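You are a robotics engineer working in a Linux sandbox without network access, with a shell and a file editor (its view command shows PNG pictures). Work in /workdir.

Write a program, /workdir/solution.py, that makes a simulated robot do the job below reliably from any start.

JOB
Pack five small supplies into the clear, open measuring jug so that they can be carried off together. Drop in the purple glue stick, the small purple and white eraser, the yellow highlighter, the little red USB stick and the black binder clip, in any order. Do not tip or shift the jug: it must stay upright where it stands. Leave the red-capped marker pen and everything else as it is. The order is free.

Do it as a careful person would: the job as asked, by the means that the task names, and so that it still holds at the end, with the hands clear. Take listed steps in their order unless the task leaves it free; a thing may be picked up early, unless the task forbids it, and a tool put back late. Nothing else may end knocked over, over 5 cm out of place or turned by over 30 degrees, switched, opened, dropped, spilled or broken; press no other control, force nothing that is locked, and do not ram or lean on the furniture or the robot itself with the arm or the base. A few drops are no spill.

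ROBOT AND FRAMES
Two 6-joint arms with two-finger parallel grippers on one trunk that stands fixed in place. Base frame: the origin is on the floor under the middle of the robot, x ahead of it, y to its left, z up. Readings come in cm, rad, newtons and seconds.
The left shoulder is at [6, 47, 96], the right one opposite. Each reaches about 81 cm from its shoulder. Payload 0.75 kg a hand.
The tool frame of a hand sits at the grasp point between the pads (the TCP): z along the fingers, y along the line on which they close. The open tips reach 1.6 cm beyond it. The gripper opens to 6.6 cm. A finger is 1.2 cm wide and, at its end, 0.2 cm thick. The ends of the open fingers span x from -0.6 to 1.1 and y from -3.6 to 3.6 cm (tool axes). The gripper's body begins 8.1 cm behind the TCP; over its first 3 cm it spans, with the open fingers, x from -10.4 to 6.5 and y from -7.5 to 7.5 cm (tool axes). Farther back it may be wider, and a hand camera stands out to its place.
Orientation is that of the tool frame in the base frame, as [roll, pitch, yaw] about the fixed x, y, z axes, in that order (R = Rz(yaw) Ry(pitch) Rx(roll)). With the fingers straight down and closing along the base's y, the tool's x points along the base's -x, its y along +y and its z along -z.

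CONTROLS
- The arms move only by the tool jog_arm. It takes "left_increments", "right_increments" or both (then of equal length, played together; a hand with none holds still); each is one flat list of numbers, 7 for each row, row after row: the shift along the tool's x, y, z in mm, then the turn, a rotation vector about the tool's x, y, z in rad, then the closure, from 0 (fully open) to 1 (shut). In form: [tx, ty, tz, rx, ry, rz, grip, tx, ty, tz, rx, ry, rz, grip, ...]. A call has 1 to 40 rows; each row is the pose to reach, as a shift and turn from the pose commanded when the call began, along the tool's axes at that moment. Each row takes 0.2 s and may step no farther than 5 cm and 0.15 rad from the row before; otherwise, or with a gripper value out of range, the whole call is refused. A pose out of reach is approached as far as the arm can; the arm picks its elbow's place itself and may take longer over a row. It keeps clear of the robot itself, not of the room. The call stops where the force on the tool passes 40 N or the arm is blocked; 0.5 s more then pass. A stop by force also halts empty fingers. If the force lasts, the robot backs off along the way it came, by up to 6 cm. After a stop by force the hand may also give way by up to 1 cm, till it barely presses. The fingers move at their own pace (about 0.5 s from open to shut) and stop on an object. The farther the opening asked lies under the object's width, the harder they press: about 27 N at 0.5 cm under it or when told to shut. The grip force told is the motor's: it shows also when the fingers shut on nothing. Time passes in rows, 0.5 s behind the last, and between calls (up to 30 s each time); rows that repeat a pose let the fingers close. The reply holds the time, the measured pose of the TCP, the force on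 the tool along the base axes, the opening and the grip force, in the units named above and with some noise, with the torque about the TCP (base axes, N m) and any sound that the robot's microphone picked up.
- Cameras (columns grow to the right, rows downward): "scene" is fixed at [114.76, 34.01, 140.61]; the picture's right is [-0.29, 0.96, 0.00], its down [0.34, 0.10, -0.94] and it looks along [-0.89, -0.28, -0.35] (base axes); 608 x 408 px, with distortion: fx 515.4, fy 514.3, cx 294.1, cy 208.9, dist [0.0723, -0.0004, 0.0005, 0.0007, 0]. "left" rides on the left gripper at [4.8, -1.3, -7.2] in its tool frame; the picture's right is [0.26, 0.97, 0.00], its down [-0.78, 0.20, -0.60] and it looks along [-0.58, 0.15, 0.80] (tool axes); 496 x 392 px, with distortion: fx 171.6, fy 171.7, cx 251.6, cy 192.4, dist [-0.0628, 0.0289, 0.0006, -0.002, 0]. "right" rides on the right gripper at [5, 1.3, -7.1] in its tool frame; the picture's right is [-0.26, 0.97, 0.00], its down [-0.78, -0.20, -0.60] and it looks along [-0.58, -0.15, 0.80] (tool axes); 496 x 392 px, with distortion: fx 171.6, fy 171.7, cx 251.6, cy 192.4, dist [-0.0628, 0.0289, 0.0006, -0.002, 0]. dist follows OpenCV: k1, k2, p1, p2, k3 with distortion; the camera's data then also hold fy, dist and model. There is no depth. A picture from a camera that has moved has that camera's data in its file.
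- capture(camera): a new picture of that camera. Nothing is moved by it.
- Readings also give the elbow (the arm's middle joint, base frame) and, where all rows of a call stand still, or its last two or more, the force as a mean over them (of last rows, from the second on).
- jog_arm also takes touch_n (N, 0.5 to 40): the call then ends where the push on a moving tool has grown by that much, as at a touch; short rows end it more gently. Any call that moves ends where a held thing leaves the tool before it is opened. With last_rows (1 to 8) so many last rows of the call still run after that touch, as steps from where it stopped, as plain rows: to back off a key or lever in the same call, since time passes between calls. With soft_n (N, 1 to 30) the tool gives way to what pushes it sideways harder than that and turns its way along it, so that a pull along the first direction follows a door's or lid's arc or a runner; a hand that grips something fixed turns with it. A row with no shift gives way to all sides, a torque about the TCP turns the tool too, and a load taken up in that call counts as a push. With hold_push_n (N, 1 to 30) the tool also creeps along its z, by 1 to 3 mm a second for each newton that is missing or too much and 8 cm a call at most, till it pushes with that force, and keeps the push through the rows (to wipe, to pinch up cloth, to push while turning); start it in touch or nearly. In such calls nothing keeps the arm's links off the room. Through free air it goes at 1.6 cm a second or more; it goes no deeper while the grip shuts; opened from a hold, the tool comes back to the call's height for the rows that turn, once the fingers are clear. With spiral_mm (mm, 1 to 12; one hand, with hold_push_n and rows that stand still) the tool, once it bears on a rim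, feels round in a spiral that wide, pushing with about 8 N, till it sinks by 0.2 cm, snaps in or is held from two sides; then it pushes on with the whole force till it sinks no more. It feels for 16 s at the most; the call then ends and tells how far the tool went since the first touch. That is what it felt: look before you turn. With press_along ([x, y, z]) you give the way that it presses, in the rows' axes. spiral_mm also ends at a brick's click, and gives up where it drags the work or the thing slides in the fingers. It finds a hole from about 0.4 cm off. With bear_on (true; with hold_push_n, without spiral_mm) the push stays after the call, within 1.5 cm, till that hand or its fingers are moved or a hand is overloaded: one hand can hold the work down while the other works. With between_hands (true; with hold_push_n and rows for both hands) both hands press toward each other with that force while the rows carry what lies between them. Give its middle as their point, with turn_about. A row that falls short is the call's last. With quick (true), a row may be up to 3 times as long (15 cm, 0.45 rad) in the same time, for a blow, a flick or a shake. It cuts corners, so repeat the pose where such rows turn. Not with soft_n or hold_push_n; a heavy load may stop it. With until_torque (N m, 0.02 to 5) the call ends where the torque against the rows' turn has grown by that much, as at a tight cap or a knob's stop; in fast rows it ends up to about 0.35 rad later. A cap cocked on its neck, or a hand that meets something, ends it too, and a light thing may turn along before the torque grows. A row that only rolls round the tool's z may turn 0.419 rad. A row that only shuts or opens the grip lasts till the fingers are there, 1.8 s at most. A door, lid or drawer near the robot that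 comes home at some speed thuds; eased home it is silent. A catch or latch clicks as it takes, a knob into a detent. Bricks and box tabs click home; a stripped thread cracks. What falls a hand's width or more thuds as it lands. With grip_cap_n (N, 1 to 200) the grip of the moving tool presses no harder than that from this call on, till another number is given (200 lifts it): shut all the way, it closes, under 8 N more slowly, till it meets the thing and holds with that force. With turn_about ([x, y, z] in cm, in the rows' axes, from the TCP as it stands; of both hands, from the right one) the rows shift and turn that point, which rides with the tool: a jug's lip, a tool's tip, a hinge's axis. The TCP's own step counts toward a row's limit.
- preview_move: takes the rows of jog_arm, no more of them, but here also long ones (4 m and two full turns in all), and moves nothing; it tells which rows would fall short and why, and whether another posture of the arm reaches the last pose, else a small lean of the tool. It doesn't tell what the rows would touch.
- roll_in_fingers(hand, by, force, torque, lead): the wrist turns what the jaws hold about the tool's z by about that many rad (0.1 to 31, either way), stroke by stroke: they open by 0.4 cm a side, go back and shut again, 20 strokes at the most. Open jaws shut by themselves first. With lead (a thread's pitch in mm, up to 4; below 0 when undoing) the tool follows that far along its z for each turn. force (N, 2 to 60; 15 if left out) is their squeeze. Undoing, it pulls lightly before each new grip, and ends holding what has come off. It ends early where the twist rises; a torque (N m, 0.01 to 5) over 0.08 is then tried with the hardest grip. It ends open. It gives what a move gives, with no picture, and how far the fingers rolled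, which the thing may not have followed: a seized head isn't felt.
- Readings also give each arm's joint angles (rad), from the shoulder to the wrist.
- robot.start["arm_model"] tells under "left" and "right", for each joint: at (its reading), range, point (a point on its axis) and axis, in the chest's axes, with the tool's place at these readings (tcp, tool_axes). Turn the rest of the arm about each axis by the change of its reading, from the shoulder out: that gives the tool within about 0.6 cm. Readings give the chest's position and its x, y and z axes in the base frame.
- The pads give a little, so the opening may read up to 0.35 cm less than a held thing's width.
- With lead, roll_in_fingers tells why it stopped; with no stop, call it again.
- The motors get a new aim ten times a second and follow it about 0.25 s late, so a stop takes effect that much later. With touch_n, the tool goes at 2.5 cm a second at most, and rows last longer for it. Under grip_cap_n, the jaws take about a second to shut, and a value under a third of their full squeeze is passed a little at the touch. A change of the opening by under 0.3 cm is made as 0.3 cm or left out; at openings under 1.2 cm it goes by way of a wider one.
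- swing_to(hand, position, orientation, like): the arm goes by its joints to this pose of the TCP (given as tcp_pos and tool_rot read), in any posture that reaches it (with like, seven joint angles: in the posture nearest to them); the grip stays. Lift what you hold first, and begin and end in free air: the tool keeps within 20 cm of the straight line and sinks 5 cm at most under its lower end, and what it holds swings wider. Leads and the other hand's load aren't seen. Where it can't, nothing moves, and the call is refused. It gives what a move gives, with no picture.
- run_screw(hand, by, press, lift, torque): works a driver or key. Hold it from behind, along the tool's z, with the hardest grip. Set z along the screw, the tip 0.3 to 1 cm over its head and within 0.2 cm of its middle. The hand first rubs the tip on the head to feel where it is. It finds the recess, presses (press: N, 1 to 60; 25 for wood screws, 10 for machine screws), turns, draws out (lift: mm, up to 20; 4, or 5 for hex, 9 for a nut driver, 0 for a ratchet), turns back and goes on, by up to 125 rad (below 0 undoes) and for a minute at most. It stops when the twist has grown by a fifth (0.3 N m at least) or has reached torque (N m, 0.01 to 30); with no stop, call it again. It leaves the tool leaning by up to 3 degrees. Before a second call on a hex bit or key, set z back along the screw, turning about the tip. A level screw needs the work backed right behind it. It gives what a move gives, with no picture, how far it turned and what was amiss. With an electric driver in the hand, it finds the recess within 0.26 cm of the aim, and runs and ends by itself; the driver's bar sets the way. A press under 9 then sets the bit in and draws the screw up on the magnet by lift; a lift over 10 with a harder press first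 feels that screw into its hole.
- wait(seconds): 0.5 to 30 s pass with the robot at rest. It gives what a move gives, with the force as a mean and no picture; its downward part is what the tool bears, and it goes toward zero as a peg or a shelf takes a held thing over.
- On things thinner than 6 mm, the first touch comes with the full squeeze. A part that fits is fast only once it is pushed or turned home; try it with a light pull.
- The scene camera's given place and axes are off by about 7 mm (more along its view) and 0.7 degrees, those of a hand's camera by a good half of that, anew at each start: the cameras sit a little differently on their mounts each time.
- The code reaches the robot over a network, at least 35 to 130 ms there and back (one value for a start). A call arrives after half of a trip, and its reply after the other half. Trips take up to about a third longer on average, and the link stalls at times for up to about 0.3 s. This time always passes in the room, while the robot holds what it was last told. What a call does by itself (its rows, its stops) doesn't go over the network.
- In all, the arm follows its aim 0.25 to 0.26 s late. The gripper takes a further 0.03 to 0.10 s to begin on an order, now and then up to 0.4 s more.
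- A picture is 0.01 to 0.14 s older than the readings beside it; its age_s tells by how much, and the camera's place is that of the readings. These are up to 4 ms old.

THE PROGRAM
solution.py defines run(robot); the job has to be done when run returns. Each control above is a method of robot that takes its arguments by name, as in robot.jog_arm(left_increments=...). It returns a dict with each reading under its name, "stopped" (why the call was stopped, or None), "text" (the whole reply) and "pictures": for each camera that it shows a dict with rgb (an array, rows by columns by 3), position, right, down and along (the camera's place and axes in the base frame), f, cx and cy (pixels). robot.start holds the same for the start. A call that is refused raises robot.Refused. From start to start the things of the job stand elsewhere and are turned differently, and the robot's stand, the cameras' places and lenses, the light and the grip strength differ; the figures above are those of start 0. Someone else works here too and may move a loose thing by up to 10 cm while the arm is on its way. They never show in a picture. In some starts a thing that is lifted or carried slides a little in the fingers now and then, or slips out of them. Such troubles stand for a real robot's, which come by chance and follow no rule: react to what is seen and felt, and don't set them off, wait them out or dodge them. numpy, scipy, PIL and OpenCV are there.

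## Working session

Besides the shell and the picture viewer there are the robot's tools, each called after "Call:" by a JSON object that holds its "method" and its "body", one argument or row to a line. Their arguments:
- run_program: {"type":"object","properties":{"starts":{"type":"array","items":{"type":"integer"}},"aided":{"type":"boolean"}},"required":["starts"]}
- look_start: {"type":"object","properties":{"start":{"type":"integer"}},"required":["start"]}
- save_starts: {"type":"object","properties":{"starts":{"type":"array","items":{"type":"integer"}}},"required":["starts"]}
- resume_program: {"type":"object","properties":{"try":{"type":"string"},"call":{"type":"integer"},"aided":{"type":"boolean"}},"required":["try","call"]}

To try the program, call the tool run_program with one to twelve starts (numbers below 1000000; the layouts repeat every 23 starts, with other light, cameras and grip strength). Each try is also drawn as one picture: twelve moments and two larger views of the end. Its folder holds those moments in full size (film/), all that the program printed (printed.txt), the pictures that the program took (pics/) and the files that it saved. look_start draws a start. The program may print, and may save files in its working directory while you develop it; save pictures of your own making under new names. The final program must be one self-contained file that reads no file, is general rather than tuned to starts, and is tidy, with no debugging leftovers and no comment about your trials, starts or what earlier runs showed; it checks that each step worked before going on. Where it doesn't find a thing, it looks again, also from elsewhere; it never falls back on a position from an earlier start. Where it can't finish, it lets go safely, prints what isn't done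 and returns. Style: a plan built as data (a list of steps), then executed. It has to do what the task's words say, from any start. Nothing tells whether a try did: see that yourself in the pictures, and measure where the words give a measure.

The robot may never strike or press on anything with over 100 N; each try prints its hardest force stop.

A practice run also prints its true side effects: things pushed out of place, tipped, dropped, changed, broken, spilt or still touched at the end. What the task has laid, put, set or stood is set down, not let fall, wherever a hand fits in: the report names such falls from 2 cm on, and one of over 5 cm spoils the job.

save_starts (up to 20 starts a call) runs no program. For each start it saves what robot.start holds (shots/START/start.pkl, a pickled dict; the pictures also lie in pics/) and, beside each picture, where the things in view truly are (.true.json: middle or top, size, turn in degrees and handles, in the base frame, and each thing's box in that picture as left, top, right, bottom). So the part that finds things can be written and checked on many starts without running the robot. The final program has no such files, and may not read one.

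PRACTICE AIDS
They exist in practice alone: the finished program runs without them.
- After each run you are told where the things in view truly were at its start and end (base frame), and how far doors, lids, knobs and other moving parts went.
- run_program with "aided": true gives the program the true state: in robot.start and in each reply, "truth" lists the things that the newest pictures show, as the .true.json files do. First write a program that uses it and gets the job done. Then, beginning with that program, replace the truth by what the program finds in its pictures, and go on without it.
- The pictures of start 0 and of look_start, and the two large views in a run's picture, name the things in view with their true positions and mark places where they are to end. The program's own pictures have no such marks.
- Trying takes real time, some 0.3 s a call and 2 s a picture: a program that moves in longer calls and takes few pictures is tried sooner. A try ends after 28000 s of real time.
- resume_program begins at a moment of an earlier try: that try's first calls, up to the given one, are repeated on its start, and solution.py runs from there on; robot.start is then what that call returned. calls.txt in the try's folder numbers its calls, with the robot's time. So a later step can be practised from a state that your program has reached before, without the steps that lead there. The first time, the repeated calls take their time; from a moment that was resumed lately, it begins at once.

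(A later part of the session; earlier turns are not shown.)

```bash
cd /workdir/dev && ls && wc -l src/*.py && cat src/a_base.py
```

```text
aims.py
base.py
bench.py
build.py
calls.py
closeups.py
closing.py
drops.py
ed.py
ends.py
fill.py
fill2.py
fing.py
fpics.py
jug2.py
jugerr.py
jugev.py
jugs.py
jugv.py
kin.py
kin2.py
kin3.py
lag.py
lib.py
look.py
manh.py
marker.py
mc.py
mc2.py
mc3.py
mount.py
mounts.pkl
moves.py
near.py
off.py
pics.py
prints.py
probe.py
qual.py
recorder.py
replay.py
rig.py
rot2.py
rot3.py
rots.pkl
sc.sh
score.py
sheet.py
slide.py
slip.py
slip2.py
src
t1.py
t10.py
t11.py
t12.py
t13.py
t14.py
t15.py
t16.py
t17.py
t2.py
t3.py
t4.py
t5.py
t6.py
t7.py
t8.py
t9.py
t9b.py
touch.py
x_drag.py
x_drag2.py
x_near.py
  482 src/a_base.py
   28 src/b1_bench.py
   80 src/b2_jug.py
  283 src/b3_things.py
  268 src/c_plan.py
  393 src/d_job.py
 1534 total
"""Pack five small supplies into the measuring jug.

Lengths are in cm and angles in rad, in the base frame. A tool pose is the vector
[x, y, z, lean about x, lean about y, yaw]; with its last three at zero the fingers
point straight down and close along y.
"""
import itertools
from collections import Counter, namedtuple
from operator import itemgetter

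import cv2
import numpy as np
from scipy.ndimage import map_coordinates
from scipy.optimize import least_squares, minimize
from scipy.spatial.transform import Rotation

UP = np.array([0.0, 0.0, 1.0])
FINGERS_DOWN = np.diag([-1.0, 1.0, -1.0])
TABLE_Z = 85.0
BENCH_DEPTH = 38.0
COMPASS = np.array([[np.cos(angle), np.sin(angle)] for angle in np.radians(np.arange(0, 360, 15))])

# Reach that is left unused: along a nearly straight arm the joints' friction reads as a large force.
ELBOW_SPARE = 4.2
SIDES = ("left", "right")
NO_LOAD = np.zeros((0, 3))
OPEN_WIDTH = 6.6
TIP = np.array([0.25, 0.0, 1.6])
# Cross sections of a finger: z, x from, x to, then y from and y to beyond half the opening.
FINGER_SECTIONS = np.array([
    [1.6, -0.25, 0.75, 0.0, 0.15],
    [-3.4, -2.05, 2.2, 0.45, 2.2],
    [-4.5, -2.45, 3.1, 0.55, 2.6],
    [-5.7, -2.8, 3.3, 0.6, 2.9],
    [-6.6, -2.8, 0.0, 0.6, 2.9],
])
# Opposite corners of the gripper's rail, its camera, its housing and the wrist.
GRIPPER_BODY = [
    ((-2.4, -7.5, -11.3), (2.4, 7.5, -8.1)),
    ((4.0, -3.0, -11.0), (6.7, 3.0, -7.0)),
    ((-12.5, -2.3, -16.0), (-6.0, 2.3, -10.8)),
    ((-3.2, -3.2, -24.0), (3.2, 3.2, -11.3)),
]
# The outline of a finger as its hand's camera sees it: x, y beyond half the opening, z.
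FINGER_OUTLINE = np.array([[1.35, 1.55, -1.5], [0.75, 0.08, 1.6], [-0.25, 0.0, 1.6], [-2.41, 0.6, -4.5]])


# ---------------------------------------------------------------- geometry

def unit(v):
    return v / np.maximum(np.linalg.norm(v, axis=-1, keepdims=True), 1e-9)


def dot(a, b):
    return np.sum(a * b, axis=-1)


def wrap(angle, period=2 * np.pi):
    return (angle + period / 2) % period - period / 2


def turn(rotation_vector):
    return Rotation.from_rotvec(rotation_vector).as_matrix()


def heading(angle):
    return np.stack([np.cos(angle), np.sin(angle), np.zeros_like(angle)], axis=-1)


def on_table(xy, height=0.0):
    return np.array([xy[0], xy[1], TABLE_Z + height])


def combinations(*axes):
    return np.array(list(itertools.product(*axes)), dtype=float)


def box_edges(low, high, spacing=1.2):
    """Points along the twelve edges of a box."""
    axes = [np.linspace(a, b, int(np.ceil((b - a) / spacing)) + 1) for a, b in zip(low, high)]
    points = combinations(*axes)
    return points[(np.isclose(points, low) | np.isclose(points, high)).sum(axis=1) >= 2]


def orientation(pose):
    """The rotation matrix of a pose, or of each of many."""
    return turn(pose[..., 3:] * [1, 1, 0]) @ turn(pose[..., 3:] * UP) @ FINGERS_DOWN


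def as_pose(position, rotation):
    fingers = rotation[..., 2]
    lean = unit(np.cross(fingers, UP)) * np.arccos(np.clip(-fingers[..., 2:], -1, 1))
    level = turn(-lean) @ rotation @ FINGERS_DOWN
    yaw = np.arctan2(level[..., 1, :1], level[..., 0, :1])
    return np.concatenate([position, lean[..., :2], yaw], axis=-1)


def shifted(pose, shift):
    moved = np.array(pose, dtype=float)
    moved[..., :3] += shift
    return moved


def carried(poses, points):
    """Where points of the tool frame are at each pose."""
    return poses[..., None, :3] + points @ np.swapaxes(orientation(poses), -1, -2)


def leaning(position, yaw, lean):
    """The pose whose fingers close level and lean away from the camera's side."""
    yaw, lean = np.asarray(yaw, dtype=float), np.asarray(lean, dtype=float)
    return np.concatenate([position, np.cross(heading(yaw), UP) * lean[..., None] + yaw[..., None] * UP], axis=-1)


def drawn_back(poses, distance):
    return shifted(poses, -np.asarray(distance)[..., None] * orientation(poses)[..., 2])


def paced(poses, step, angle_step=0.1):
    """Evenly spaced poses along the line through the given ones, without the first."""
    change = np.diff(poses, axis=0)
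    steps = np.maximum(np.linalg.norm(change[:, :3], axis=1) / step, np.linalg.norm(change[:, 3:], axis=1) / angle_step)
    passed = np.append(0, np.cumsum(steps + 1e-6))
    stations = np.linspace(0, passed[-1], int(np.ceil(passed[-1])) + 1)[1:]
    return np.column_stack([np.interp(stations, passed, column) for column in np.transpose(poses)])


# ---------------------------------------------------------------- pictures

def sample(image, pixels, outside=0.0):
    return map_coordinates(image, [pixels[..., 1], pixels[..., 0]], order=1, cval=outside, output=float)


def fill_hull(mask, pixels, value=1):
    corners = np.clip(np.round(pixels), -5000, 5000).astype(np.int32)
    cv2.fillConvexPoly(mask, cv2.convexHull(corners), value)
    return mask


def grown(mask, pixels):
    kernel = cv2.getStructuringElement(cv2.MORPH_ELLIPSE, (2 * pixels + 1,) * 2)
    return cv2.dilate(mask.astype(np.uint8), kernel) > 0


class View:
    """A picture without lens distortion, with the place of its camera."""

    def __init__(self, picture, camera):
        self.camera = camera
        self.focal = np.array([picture["f"], picture.get("fy", picture["f"])])
        self.centre = np.array([picture["cx"], picture["cy"]])
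        matrix = np.array([[self.focal[0], 0, self.centre[0]], [0, self.focal[1], self.centre[1]], [0, 0, 1]])
        rgb = np.ascontiguousarray(picture["rgb"], dtype=np.uint8)
        rows, columns = rgb.shape[:2]
        distortion = np.array(picture.get("dist", np.zeros(5)), dtype=float)
        x, y = cv2.initUndistortRectifyMap(matrix, distortion, None, matrix, (columns, rows), cv2.CV_32FC1)
        self.rgb = cv2.remap(rgb, x, y, cv2.INTER_CUBIC, borderMode=cv2.BORDER_REPLICATE)
        self.grey = cv2.cvtColor(self.rgb, cv2.COLOR_RGB2GRAY)
        self.free = np.zeros((rows, columns), np.uint8)
        self.free[1:-1, 1:-1] = ((x > 0) & (x < columns - 1) & (y > 0) & (y < rows - 1))[1:-1, 1:-1]
        self.position = np.array(picture["position"], dtype=float)
        axes = np.array([picture["right"], picture["down"], picture["along"]], dtype=float)
        self.rotation = Rotation.from_matrix(axes.T).as_matrix()

    def pixels_of(self, local):
        return local[..., :2] / np.maximum(local[..., 2:], 0.2) * self.focal + self.centre

    def project(self, points):
        return self.pixels_of((points - self.position) @ self.rotation)

    def local_rays(self, pixels):
        flat = (pixels - self.centre) / self.focal
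        return unit(np.concatenate([flat, np.ones_like(flat[..., :1])], axis=-1))

    def on_level(self, pixels, height=0.0):
        """Where the pixels' rays meet the level that lies this high over the table."""
        rays = self.local_rays(pixels) @ self.rotation.T
        return self.position + rays * (TABLE_Z + height - self.position[2]) / np.minimum(rays[..., 2:], -1e-3)

    def sees(self, points):
        return sample(self.free, self.project(points)) > 0.99

    def outline(self, points):
        return fill_hull(np.zeros_like(self.free), self.project(points)) > 0

    def straight_edges(self):
        """The two ends of each straight edge, in pixels."""
        detector = cv2.createLineSegmentDetector(cv2.LSD_REFINE_STD, 0.9, 0.7, 1.5)
        found = detector.detect((255 * (self.grey / 255.0) ** 0.7).astype(np.uint8))[0]
        ends = np.zeros((0, 2, 2)) if found is None else found.reshape(-1, 2, 2).astype(float)
        keep = np.linalg.norm(ends[:, 1] - ends[:, 0], axis=1) > 14
        for share in (0.15, 0.5, 0.85):
            keep &= sample(self.free, share * ends[:, 0] + (1 - share) * ends[:, 1]) > 0.99
        return ends[keep]

    def edge_planes(self):
        """For each straight edge, the normal of its plane through the camera, and its length."""
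        ends = self.straight_edges()
        rays = self.local_rays(ends)
        return unit(np.cross(rays[:, 0], rays[:, 1])), np.linalg.norm(ends[:, 1] - ends[:, 0], axis=1)


def square_up(normals, lengths, axes, spread, guesses):
    """The small turns about each edge's axes that best make the edges run along x, y or z."""
    noise = np.hypot(0.003, 0.35 / lengths)
    effect = np.cross(axes, normals[:, None])

    def agreement(angles):
        miss = np.abs(normals + np.einsum("k,nkj->nj", angles, effect)).min(axis=1)
        return np.sqrt(lengths) @ np.exp(-0.5 * miss ** 2 / (noise ** 2 + 0.015 ** 2))

    angles = np.array(max(guesses, key=agreement))
    for sweep in range(12):
        turned = normals
        for k in reversed(range(len(angles))):
            turned = Rotation.from_rotvec(axes[:, k] * angles[k]).apply(turned)
        nearest = np.eye(3)[np.abs(turned).argmin(axis=1)]
        miss = dot(turned, nearest)
        slope = dot(axes, np.cross(turned, nearest)[:, None])
        weight = 1 / (noise * (1 + (miss / np.hypot(2 * noise, 0.03 * 0.6 ** sweep)) ** 2)) ** 2
        stiffness = (slope.T * weight) @ slope + np.diag(4 / spread ** 2)
        angles = angles - np.linalg.solve(stiffness, slope.T @ (weight * miss) + 4 * angles / spread ** 2)
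    return angles


# ---------------------------------------------------------------- arms

def gripper_points(opening):
    """Points along the edges of the fingers and of the gripper's body, in the tool frame."""
    levels = np.arange(TIP[2], FINGER_SECTIONS[-1, 0], -0.8)
    sections = [np.interp(-levels, -FINGER_SECTIONS[:, 0], column) for column in FINGER_SECTIONS.T]
    finger = np.vstack([combinations((x0, x1), (y0, y1), [z]) for z, x0, x1, y0, y1 in zip(*sections)])
    finger[:, 1] += opening / 2
    return np.vstack([finger, finger * [1, -1, 1], *(box_edges(low, high, 1.6) for low, high in GRIPPER_BODY)])


def find_mount(snapshots):
    """The place and axes of a hand's camera in the tool frame, by the outline of the open fingers."""
    lens = snapshots[0][0]
    given = np.mean([(view.position - at) @ rotation for view, at, rotation, _ in snapshots], axis=0)
    axes = Rotation.from_matrix([rotation.T @ view.rotation for view, _, rotation, _ in snapshots])
    axes = axes.mean().as_matrix()
    blend = np.mean([view.grey for view, _, _, _ in snapshots], axis=0)
    points, normals = [], []
    for side in (-1, 1):
        corners = (FINGER_OUTLINE + [0, OPEN_WIDTH / 2, 0]) * [1, side, 1]
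        for a, b, count in zip(corners, corners[1:], (10, 4, 12)):
            along = side * unit(lens.pixels_of((b - given) @ axes) - lens.pixels_of((a - given) @ axes))
            points.extend(np.linspace(a, b, count + 2)[1:-1])
            normals.extend([[-along[1], along[0]]] * count)
    points, normals = np.array(points), np.array(normals)

    def contrast(places, image, gap):
        pixels = lens.pixels_of((points - places[..., None, :]) @ axes)
        outer, inner = sample(image, pixels + gap * normals), sample(image, pixels - gap * normals)
        return np.mean((outer - inner) / np.sqrt(outer + inner + 10), axis=-1)

    steps = np.arange(-1.8, 1.81, 0.15)
    places = given + combinations(steps, steps, steps)
    rough = places[contrast(places, cv2.GaussianBlur(blend, (0, 0), 1.5), 3).argmax()]
    sharp = cv2.GaussianBlur(blend, (0, 0), 0.8)
    simplex = np.vstack([rough, rough + 0.1 * np.eye(3)])
    best = minimize(lambda place: -contrast(place, sharp, 1), rough, method="Nelder-Mead",
                    options={"initial_simplex": simplex, "xatol": 0.005})
    return best.x, axes


class Setback(Exception):
    """A step did not work out."""


class Arm:
    """One arm with its gripper and camera. Poses are the true ones, not the motors' readings."""

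    # How far off the base, shoulder, forearm, wrist bend, wrist roll and camera mount may read.
    OFFSET_SPREAD = np.radians([1.0, 1.0, 3.5, 2.5, 3.0, 0.4, 0.4])

    def __init__(self, robot, side):
        self.robot, self.side, self.reading = robot, side, robot.start
        model = robot.start["arm_model"][side]
        points = np.array(model["point"], dtype=float)
        shoulder, elbow, wrist = points[1], points[3], points[5]
        self.shoulder = np.array(robot.start["chest position"]) + shoulder @ np.array(robot.start["chest axes"])
        self.upper_arm = np.linalg.norm(elbow - shoulder)
        self.forearm = np.linalg.norm(wrist - elbow)
        self.hand = np.linalg.norm(model["tcp"] - wrist)
        self.outward = np.sign(self.shoulder[1])
        self.offsets = np.zeros(len(self.OFFSET_SPREAD))
        self.opening = OPEN_WIDTH
        self.load = NO_LOAD
        self.mount = None
        self.edges = []

    def read(self):
        rotation = Rotation.from_euler("xyz", self.reading[self.side + "_tool_rot"]).as_matrix()
        return np.array(self.reading[self.side + "_tcp_pos"], dtype=float), rotation

    @property
    def width(self):
        return self.reading[self.side + "_grip_width"]

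    @property
    def holding(self):
        return self.width > 0.5

    @property
    def push(self):
        return self.reading[self.side + "_ft_force"][2]

    @property
    def pose(self):
        position, rotation = self.read()
        shift, correction = self.misreading(position, rotation)
        pose = as_pose(position + shift, correction @ rotation)
        return self.unwound(pose, self.reading[self.side + "_joint angles"][-1])

    @property
    def stiffness(self):
        """How much harder (N) the fingers press for each cm that they are told to go down; more near the shoulder."""
        return np.interp(np.linalg.norm(self.pose[:2] - self.shoulder[:2]), [20, 46], [52, 18])

    @property
    def shape(self):
        return np.vstack([gripper_points(self.opening), self.load])

    def bearing(self, point):
        return np.arctan2(point[..., 1] - self.shoulder[1], point[..., 0] - self.shoulder[0])

    def unwound(self, pose, wrist_roll=0.0):
        """The same pose, with the yaw by which the wrist gets there."""
        middle = self.bearing(pose) + self.outward * wrist_roll
        return np.concatenate([pose[..., :5], (middle + wrap(pose[..., 5] - middle))[..., None]], axis=-1)

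    def skeleton(self, position, rotation):
        """The elbow, the wrist and the axes that the offsets turn about."""
        wrist = position - self.hand * rotation[..., 2]
        reach = np.linalg.norm(wrist - self.shoulder, axis=-1, keepdims=True)
        ahead = (wrist - self.shoulder) / reach
        across = unit(np.cross(UP, ahead))
        along = (reach ** 2 + self.upper_arm ** 2 - self.forearm ** 2) / (2 * reach)
        rise = np.sqrt(np.maximum(self.upper_arm ** 2 - along ** 2, 0))
        elbow = self.shoulder + along * ahead + rise * np.cross(ahead, across)
        forearm = unit(wrist - elbow)
        x, y, z = np.moveaxis(rotation, -1, 0)
        axes = [np.broadcast_to(UP, z.shape), across, forearm, unit(np.cross(forearm, z)), z, x, y]
        return elbow, wrist, np.stack(axes, axis=-2)

    def misreading(self, position, rotation, joints=5):
        """The shift and the turn from the pose that is read to the true one."""
        axes = self.skeleton(position, rotation)[2]
        total = np.eye(3)
        for k in range(joints):
            total = total @ turn(axes[..., k, :] * self.offsets[k])
        return np.cross(self.offsets[2:4] @ axes[..., 2:4, :], self.hand * (rotation[..., 2] + UP)), total

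    def as_read(self, poses):
        position, wanted = poses[..., :3], orientation(poses)
        rotation = wanted
        for _ in range(2):
            shift, correction = self.misreading(position, rotation)
            position, rotation = poses[..., :3] - shift, np.swapaxes(correction, -1, -2) @ wanted
        return position, rotation

    def slack(self, poses):
        """What is left to the arm's limits (cm, or steps of 0.1 rad): in stretch, and in all."""
        _, wrist, axes = self.skeleton(*self.as_read(poses))
        _, across, forearm, bend_axis, z, _, y = np.moveaxis(axes, -2, 0)
        reach = self.upper_arm + self.forearm - ELBOW_SPARE - np.linalg.norm(wrist - self.shoulder, axis=-1)
        bend = np.arccos(np.clip(dot(forearm, z), -1, 1))
        twist = np.arccos(np.clip(dot(across, bend_axis), -1, 1))
        yaw = poses[..., 5] - self.bearing(poses)
        roll = yaw + wrap(np.arctan2(dot(np.cross(y, bend_axis), z), dot(y, bend_axis)) - yaw)
        stretch = np.minimum(reach, 10 * (2.13 - bend))
        return stretch, np.min([stretch, 10 * (bend - 0.4), 10 * (1.4 - twist), 10 * (2.95 - np.abs(roll))], axis=0)

    def within_reach(self, poses, distance=0.0):
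        """The poses drawn back by distance, the fingers leant away from the shoulder as far as the arm needs it."""
        poses = np.array(poses, dtype=float)
        away = np.cross(heading(self.bearing(poses)), UP)
        for _ in range(30):
            short = np.maximum(-self.slack(drawn_back(poses, distance))[0], 0)
            if short.max() < 0.05:
                break
            poses[..., 3:] += away * np.minimum(short / (self.hand + distance), 0.1)[..., None]
        return drawn_back(poses, distance)

    def station(self, x, y, z, yaw, lean):
        """A pose that is given for the left hand, mirrored if this is the right one."""
        return self.within_reach(leaning([x, self.outward * y, z], self.outward * yaw, lean))

    def jog(self, increments, **manner):
        rows = np.column_stack([increments, np.full(len(increments), 1 - self.opening / OPEN_WIDTH)])
        self.reading = self.robot.jog_arm(**{self.side + "_increments": rows.ravel().tolist()}, **manner)
        return self.reading["stopped"]

    def follow(self, poses, step=2.5):
        """Move through the poses, by step each row. Returns why the move was stopped, if it was."""
        while len(poses):
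            poses = paced(np.vstack([self.pose, poses]), step)
            position, rotation = self.read()
            positions, rotations = self.as_read(poses[:20])
            turns = Rotation.from_matrix(rotation.T @ rotations).as_rotvec()
            if self.jog(np.hstack([10 * (positions - position) @ rotation, turns])):
                return self.reading["stopped"]
            poses = poses[20:]
            if len(poses) and len(paced([self.pose, poses[0]], 2.5)) > 3:
                return f"the {self.side} hand falls behind its way"
        return None

    def move(self, poses, step=2.5, tolerance=0.8):
        """Move through the poses, and make up for what the soft joints lack of the last one."""
        goal = np.atleast_2d(poses)[-1]
        for _ in range(4):
            if self.follow(poses, step):
                raise Setback(self.reading["stopped"])
            if np.linalg.norm((self.pose - goal) * [1, 1, 0.6, 5, 5, 3]) < tolerance:
                return
            poses = goal
        if np.linalg.norm((self.pose - goal)[:3]) > tolerance + 1.0:
            raise Setback(f"the {self.side} hand does not get where it should")

    def wipe(self, shift):
        """Shift the hand slowly while it presses lightly on what is under the fingertips."""
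        rotation = self.read()[1]
        rows = np.outer(np.maximum(np.linspace(-0.2, 1, 18), 0), np.append(10 * shift @ rotation, np.zeros(3)))
        if self.jog(rows, hold_push_n=4, press_along=(-UP @ rotation).tolist()):
            raise Setback(self.reading["stopped"])

    def set_opening(self, opening):
        """A stop by force halts the fingers too, so they are then told once more."""
        self.opening = float(np.clip(opening, 0, OPEN_WIDTH))
        if self.jog(np.zeros((3, 6))):
            self.jog(np.zeros((3, 6)))

    def snapshot(self):
        """A picture of this hand's camera, with the hand's readings."""
        picture = self.robot.capture(camera=self.side)["pictures"][self.side]
        return View(picture, self.side), *self.read(), self.width

    def calibrate(self, snapshots):
        """Learn the camera's place from the open fingers and the offsets from the room's edges."""
        self.mount = find_mount(snapshots)
        for snapshot in snapshots:
            self.note_edges(*snapshot)
        steps = np.radians(np.arange(-9, 9.1, 1.5))
        self.fit_offsets(combinations([0], [0], steps, steps[1:-1], steps, [0], [0]))
        return [self.place_camera(*snapshot[:3]) for snapshot in snapshots]

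    def look(self):
        snapshot = self.snapshot()
        self.note_edges(*snapshot)
        self.fit_offsets([self.offsets])
        return self.place_camera(*snapshot[:3])

    def note_edges(self, view, position, rotation, width):
        """Blank out the gripper and its load, and keep the straight edges of the rest."""
        place, axes = self.mount
        view.free[int(0.86 * len(view.free)):] = 0
        for side, k in itertools.product((-1, 1), range(len(FINGER_SECTIONS) - 1)):
            corners = [[x, side * (width / 2 + y), z + 0.1] for z, x0, x1, y0, y1 in FINGER_SECTIONS[k:k + 2]
                       for x in (x0 - 0.12, x1 + 0.12) for y in (y0 - 0.12, y1 + 0.12)]
            fill_hull(view.free, view.pixels_of((corners - place) @ axes), 0)
        if len(self.load):
            fill_hull(view.free, view.pixels_of((self.load - place) @ axes), 0)
        if position[2] > TABLE_Z + 15:
            normals, lengths = view.edge_planes()
            joint_axes = np.tile(self.skeleton(position, rotation)[2], (len(lengths), 1, 1))
            self.edges.append((normals @ (rotation @ axes).T, lengths, joint_axes))

    def fit_offsets(self, guesses):
        normals, lengths, axes = (np.concatenate(column) for column in zip(*self.edges))
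        if len(lengths) > 20:
            self.offsets = square_up(normals, lengths, axes, self.OFFSET_SPREAD, guesses)

    def place_camera(self, view, position, rotation):
        place, axes = self.mount
        shift, correction = self.misreading(position, rotation)
        view.position = position + shift + correction @ rotation @ place
        view.rotation = self.misreading(position, rotation, len(self.offsets))[1] @ rotation @ axes
        return view
```

```bash
cd /workdir/dev && cat src/c_plan.py
```

```text
# ---------------------------------------------------------------- planning moves

# The back of the bench, which the hands keep out of: opposite corners, from the bench's near left corner.
TALL_EQUIPMENT = {
    "post": ((27.0, -83.5, 0.0), (34.0, -78.5, 70.0)),
    "cabinet": ((31.5, -160.0, 0.0), (70.0, -78.5, 70.0)),
    "stamp and control box": ((44.0, -78.5, 0.0), (70.0, -26.0, 20.0)),
}
FLAT_EQUIPMENT = {
    "pen tray": ((27.5, -78.5, -5.0), (44.0, -58.0, 1.8)),
    "pen cases": ((29.8, -55.5, -5.0), (44.0, -38.5, 2.5)),
    "ink pad": ((28.5, -16.0, -5.0), (43.5, -4.0, 1.6)),
}
TRAVEL_ROOM = 2.5
# How far from the table's edge a load is kept, so that it would not fall to the floor.
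EDGE_ROOM = 7.0
# How far the hands keep from obstacles, and how far they may brush into flat ones:
# as a rule, and then for things that prove harder and harder to get at.
Caution = namedtuple("Caution", "margin brush", defaults=[0.0])
CAUTIONS = [Caution(1.0), Caution(0.8), Caution(0.6), Caution(0.45, 0.3), Caution(0.45, 0.9), Caution(0.3, 1.5),
            Caution(0.15, 2.5)]
HOVER = 16.0
WAY_IN = np.linspace(0, HOVER, 9)
DRAG_LENGTH = 7.0

# A way to take hold of a thing. With a drag, the fingers stay shut and slide the thing by that shift.
Grasp = namedtuple("Grasp", "arm thing pose opening drag", defaults=[None])


class World:
    """What is known of the bench and of the things on it."""

    def __init__(self):
        self.bench = None
        self.jug = None
        self.handles = []
        self.things = {}
        self.packed = []
        self.caution = CAUTIONS[0]

    def boxes(self):
        """The obstacles but for the jug's wall: name, origin, yaw, two corners and an extra margin."""
        margin, brush = self.caution
        yield "table", self.bench, 0.0, (-50, -200, -20), (100, 50, 0), 0.0
        for name, (low, high) in {**TALL_EQUIPMENT, **FLAT_EQUIPMENT}.items():
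            yield name, self.bench, 0.0, low, high, margin - brush * (name in FLAT_EQUIPMENT)
        for angle in self.handles:
            yield "handle", self.jug, angle, (5.7, -1.1, 2.0), (10.1, 1.1, 13.2), margin
            yield "spout", self.jug, angle, (-7.3, -1.5, 11.5), (-5.7, 1.5, JUG_HEIGHT), margin
        for name, (form, xy, yaw) in self.things.items():
            yield name, xy, yaw, *whole_box(form), 0.8 * margin if form.shape == "upright" else -brush

    def room(self, poses, shape, ignore=()):
        return self.clearance(carried(poses, shape), ignore)

    def clearance(self, points, ignore=()):
        """How far a set of points, or each of many sets, keeps from all obstacles and their margins."""
        height = points[..., 2] - TABLE_Z
        off_wall = np.linalg.norm(points[..., :2] - self.jug, axis=-1) - jug_radius(np.minimum(height, JUG_HEIGHT))
        off_jug = np.where(height < JUG_FLOOR, off_wall, np.hypot(off_wall + 0.1, np.maximum(height - JUG_HEIGHT, 0)))
        least = off_jug.min(axis=-1) - self.caution.margin
        for name, origin, yaw, low, high, margin in self.boxes():
            if name not in ignore:
                local = (points - on_table(origin)) @ turn(yaw * UP)
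                gaps = np.maximum(low - local, local - high)
                distance = np.linalg.norm(np.maximum(gaps, 0), axis=-1) + np.minimum(gaps.max(axis=-1), 0)
                least = np.minimum(least, distance.min(axis=-1) - margin)
        return least - 0.1

    def edge_lack(self, poses):
        return np.maximum(self.bench[0] + EDGE_ROOM - poses[..., 0], 0)

    def edge_risk(self, path, load):
        return 0.01 * np.sum(self.edge_lack(path) ** 2) if len(load) else 0.0


def plan_route(world, arm, goal):
    """The roomiest of a few ways to the goal: straight, over the top, or by the free strip of the bench."""
    shape = arm.shape

    def legs(pose):
        rise = TABLE_Z + JUG_HEIGHT + 4.5 - carried(pose, shape)[:, 2].min()
        high = shifted(pose, max(rise, 0) * UP)
        return [], [high], [high, shifted(high, [world.bench[0] + 10 - high[0], 0, 1.5])]

    start, options = arm.pose, []
    for first, last in itertools.product(legs(start), legs(goal)):
        path = arm.within_reach(paced([start, *first, *last[::-1], goal], 2.0))
        room = np.minimum(world.room(path, shape), arm.slack(path)[1] + TRAVEL_ROOM)
        risk = np.sum(np.maximum(TRAVEL_ROOM - room, 0) ** 3) + world.edge_risk(path, arm.load)
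        if room.min() > min(0.3, room[0] - 0.1):
            options.append((risk + 0.02 * len(path), path))
        if risk < 0.1:
            break
    if not options:
        raise Setback(f"the {arm.side} hand has no free way")
    return min(options, key=itemgetter(0))[1]


def plan_retreat(world, arm):
    """The safest way into free air: up, up and off the table's edge or the jug, or back along the fingers."""
    distances = np.arange(1.0, 20)
    poses = np.tile(arm.pose, (len(distances), 1))
    upward = shifted(poses, distances[:, None] * UP)
    inward = shifted(upward, np.outer(np.minimum(distances - 1, world.edge_lack(arm.pose)), [1, 0, 0]))
    outward = shifted(upward, np.outer(np.minimum(distances / 2, 3), np.append(unit(arm.pose[:2] - world.jug), 0)))
    options = []
    for path in (*map(arm.within_reach, (upward, inward, outward)), arm.within_reach(poses, distances)):
        room = world.room(path, arm.shape, ("table",))
        free = (room > TRAVEL_ROOM) & (distances >= 6)
        count = free.argmax() + 1 if free.any() else len(path)
        risk = np.sum(np.maximum(1.5 - room[:count], 0) ** 2) + world.edge_risk(path[:6], arm.load)
        options.append((risk, path[:count]))
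    return min(options, key=itemgetter(0))[1]


def plan_drop(world, arm, load, width):
    """The pose at which to let go of a load, low in the jug's mouth and end first, and how awkward it is."""
    deepest = min(3.0 + 6.0 * len(world.packed), JUG_HEIGHT - 2.5)
    swing, lean, height = combinations(np.radians([0, -15, 15]), np.radians(np.arange(15, 66, 5)),
                                       np.arange(deepest, JUG_HEIGHT + 1)).T
    poses = leaning(np.zeros((len(lean), 3)), arm.bearing(world.jug) + swing, lean)
    points = carried(poses, load)
    middle, bottom = points.mean(axis=1), points[..., 2].min(axis=1)
    low = points[..., 2:] < bottom[:, None, None] + 1.8
    poses[:, :2] = world.jug - (0.65 * middle + 0.35 * (points * low).sum(axis=1) / low.sum(axis=1))[:, :2]
    poses[:, 2] = TABLE_Z + height - bottom
    breadth = np.linalg.norm((points - middle[:, None])[..., :2], axis=-1).max(axis=1)
    above = shifted(poses, (JUG_HEIGHT + 1 - height)[:, None] * UP)
    usable = np.flatnonzero((arm.slack(poses)[1] > 0) & (arm.slack(above)[1] > -1) & (breadth < 5.6))
    if len(usable):
        room = world.room(poses[usable], np.vstack([gripper_points(width + 1.4), load]))
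        cost = (0.12 * height + 0.7 * np.abs(swing) + 0.5 * lean + 0.6 * np.maximum(breadth - 3.3, 0) ** 2)[usable]
        cost = np.where(room > 0.2, cost + 2 * np.maximum(1.1 - room, 0), np.inf)
        if np.isfinite(cost.min()):
            return poses[usable[cost.argmin()]], cost.min()
    return None, np.inf


def load_of(thing, pose):
    """The thing's box in the frame of a tool that has closed on it at this pose, which turns it square."""
    rotation, pivot = orientation(pose), carried(pose, TIP[None])
    closing = rotation[:, 1]
    if thing.form.shape == "upright":
        pivot = on_table(thing.xy, colour_level(thing.form))
        thing = thing._replace(yaw=np.arctan2(-closing[0], closing[1]))
    across = heading(thing.yaw + np.pi / 2)
    axis = np.cross(across * np.sign(across @ closing), closing)
    swing = turn(unit(axis) * np.arcsin(np.linalg.norm(axis)))
    load = ((box_of(thing) - pivot) @ swing.T + pivot - pose[:3]) @ rotation
    return load - [0, load[:, 1].mean(), 0]


def approach(grasp, distances=WAY_IN):
    return grasp.arm.within_reach(np.tile(grasp.pose, (len(distances), 1)), np.array(distances, dtype=float))


def grasp_room(world, grasp):
    """The room of the hand on its way in, and that of the thing as the closing fingers swing it round."""
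    _, thing, pose, opening, drag = grasp
    ignore = ("table", thing.form.name)
    way_in = world.room(approach(grasp), gripper_points(opening), ignore).min()
    if drag is not None:
        return way_in
    lacking_anyway = max(0.2 - world.clearance(box_of(thing), ignore), 0)
    return min(way_in, world.room(pose, load_of(thing, pose), ignore) + lacking_anyway)


def possible_grasps(arm, thing):
    """The grasps of a thing that are in the arm's reach, each with how awkward it is."""
    form = thing.form
    if form.shape == "upright":
        yaws, skews, rolls = range(0, 360, 15), [0], range(-20, 21, 10)
        pitches, best_pitch = range(-20, 71, 10), 0.5
    else:
        yaws, skews, rolls = [0, 180], range(-36, 37, 12), range(-21, 22, 7)
        pitches, best_pitch = range(-40, 41, 10), -0.3 if form.length + form.tail > 8 else 0.0
    *angles, grip, play = combinations(yaws, skews, rolls, pitches, form.grips, [2.8, 1.5]).T
    yaw, skew, roll, pitch = np.radians(angles)
    opening = np.minimum(form.width + play + 2 * np.abs(skew), OPEN_WIDTH)
    rotation = Rotation.from_euler("xyz", np.column_stack([roll, -pitch, thing.yaw + yaw + skew])).as_matrix()
    rotation = rotation @ FINGERS_DOWN
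    target = from_thing(thing, np.outer(grip, [1, 0, 0]) + colour_level(form) * UP)
    tip_height = opening / 2 * np.abs(np.sin(roll)) + 0.5 * np.abs(np.sin(pitch))
    beyond = 1.8 if form.shape == "upright" else ((form.height / 2 - tip_height) / -rotation[:, 2, 2])[:, None]
    poses = arm.unwound(as_pose(target + beyond * rotation[..., 2] - rotation @ TIP, rotation))
    slack, wrist_roll = arm.slack(poses)[1], np.abs(poses[:, 5] - arm.bearing(poses))
    cost = (1.3 * np.abs(pitch - best_pitch) + 5 * np.abs(roll) + 4 * np.abs(skew) + 0.8 * (play < 2)
            + 4 * ((grip - form.grips[0]) / (form.length + form.tail)) ** 2 + 0.1 * wrist_roll
            + 0.2 * np.maximum(1 - slack, 0) + 0.01 * np.linalg.norm(target - arm.shoulder, axis=1))
    holds = tip_height + form.width / 2 * np.abs(np.sin(roll)) < form.ledge
    return [(cost[k], Grasp(arm, thing, poses[k], opening[k])) for k in np.flatnonzero(holds & (slack > 0))]


def ranked(options, failed):
    """Grasps with their costs, the easiest first; one costs more for each failed one that it is like."""
    def repeats(grasp):
        return sum(old.arm is grasp.arm and np.linalg.norm((old.pose - grasp.pose) * [1, 1, 1, 5, 5, 5]) < 2.5
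                   for old in failed)

    return sorted(((cost + 1.5 * repeats(grasp), grasp) for cost, grasp in options), key=itemgetter(0))


def plan_grasp(world, arms, thing, failed):
    """The easiest grasp that has room and from which the thing can go into the jug."""
    best, least, give_up = None, np.inf, np.inf
    for cost, grasp in ranked((option for arm in arms for option in possible_grasps(arm, thing)), failed):
        if cost > give_up:
            break
        room = world.room(grasp.pose, gripper_points(grasp.opening), ("table", thing.form.name))
        if room < 0.1 or cost + 1.5 * max(1.5 - room, 0) ** 2 > give_up:
            continue
        room = grasp_room(world, grasp)
        if room < 0.1 or grasp.arm.slack(approach(grasp))[1].min() < -0.5:
            continue
        cost += 1.5 * max(1.5 - room, 0) ** 2
        drop_cost = plan_drop(world, grasp.arm, load_of(thing, grasp.pose), thing.form.width)[1]
        if cost + drop_cost < least:
            best, least, give_up = grasp, cost + drop_cost, cost + max(drop_cost - 2.0, 0.3)
    return best


def open_ways(world, thing):
    """The shifts along the table by which a thing gets more room and meets nothing, the best first."""
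    shifts = np.linspace(0, DRAG_LENGTH, 8)[:, None] * heading(np.radians(np.arange(0.0, 360, 20)))[:, None]
    room = world.clearance(box_of(thing) + shifts[:, :, None], ("table", thing.form.name))
    ease = room - 2 * world.edge_lack(on_table(thing.xy) + shifts)
    gain = (ease[:, -1] - ease[:, 0]) * (room.min(axis=1) > np.minimum(room[:, 0], 0) - 0.1)
    return [shifts[k, -1] for k in np.argsort(-gain) if gain[k] > 1]


def possible_presses(world, arm, thing):
    """The ways to set the shut fingertips on a lying thing that have reach and room, each with how awkward it is."""
    form, shape = thing.form, gripper_points(0)
    *angles, grip = combinations(range(0, 360, 20), range(20, 51, 10), range(0, 360, 30), form.grips).T
    way, lean, yaw = np.radians(angles)
    spots = from_thing(thing, np.outer(grip, [1, 0, 0]) + (form.height + 0.2) * UP)
    poses = np.column_stack([spots, lean * np.cos(way), lean * np.sin(way), yaw])
    poses = arm.unwound(shifted(poses, -orientation(poses) @ TIP))
    cost = lean + 0.3 * np.abs(grip - form.grips[0]) + 0.3 * np.abs(poses[:, 5] - arm.bearing(poses))
    tips_lowest = carried(poses, shape)[..., 2].min(axis=1) > spots[:, 2] - 0.6
    usable = tips_lowest & (arm.slack(poses)[1] > 0)
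    rooms = world.room(poses[usable], shape, ("table", form.name)) if usable.any() else []
    return [(awkwardness + 1.5 * max(1.5 - room, 0) ** 2, Grasp(arm, thing, pose, 0))
            for awkwardness, pose, room in zip(cost[usable], poses[usable], rooms) if room > 0.1]


def plan_drag(world, arms, thing, failed):
    """How to slide a cramped thing into the open: where the shut fingertips press on it, and their shift."""
    options = ranked((option for arm in arms for option in possible_presses(world, arm, thing)), failed)
    for shift, (_, press) in itertools.product(open_ways(world, thing), options[:30]):
        path = np.vstack([approach(press), np.linspace(press.pose, shifted(press.pose, shift), 5)])
        room = world.room(path, gripper_points(0), ("table", thing.form.name))
        if room.min() > 0.1 and press.arm.slack(path)[1].min() > -0.5:
            return press._replace(drag=shift)
    return None


def viewpoints(world, arm, xy, lean, beyond):
    """Poses with room from which the fingers point beyond a place; with a load, beside it and over the bench."""
    found, aside = [], 7.0 * arm.outward if len(arm.load) else 0.0
    for yaw in arm.bearing(xy) - arm.outward * np.radians([0, 20, 40, -25, 70]):
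        aim = leaning(on_table(xy) + beyond * heading(yaw) + aside * heading(yaw + np.pi / 2), yaw, lean)
        poses = arm.within_reach(np.tile(aim, (8, 1)), np.linspace(24, 38, 8))
        found.extend(poses[(world.room(poses, arm.shape) > TRAVEL_ROOM) & (arm.slack(poses)[1] > -0.1)][:1])
    return sorted(found, key=lambda pose: world.edge_risk(pose, arm.load))
```

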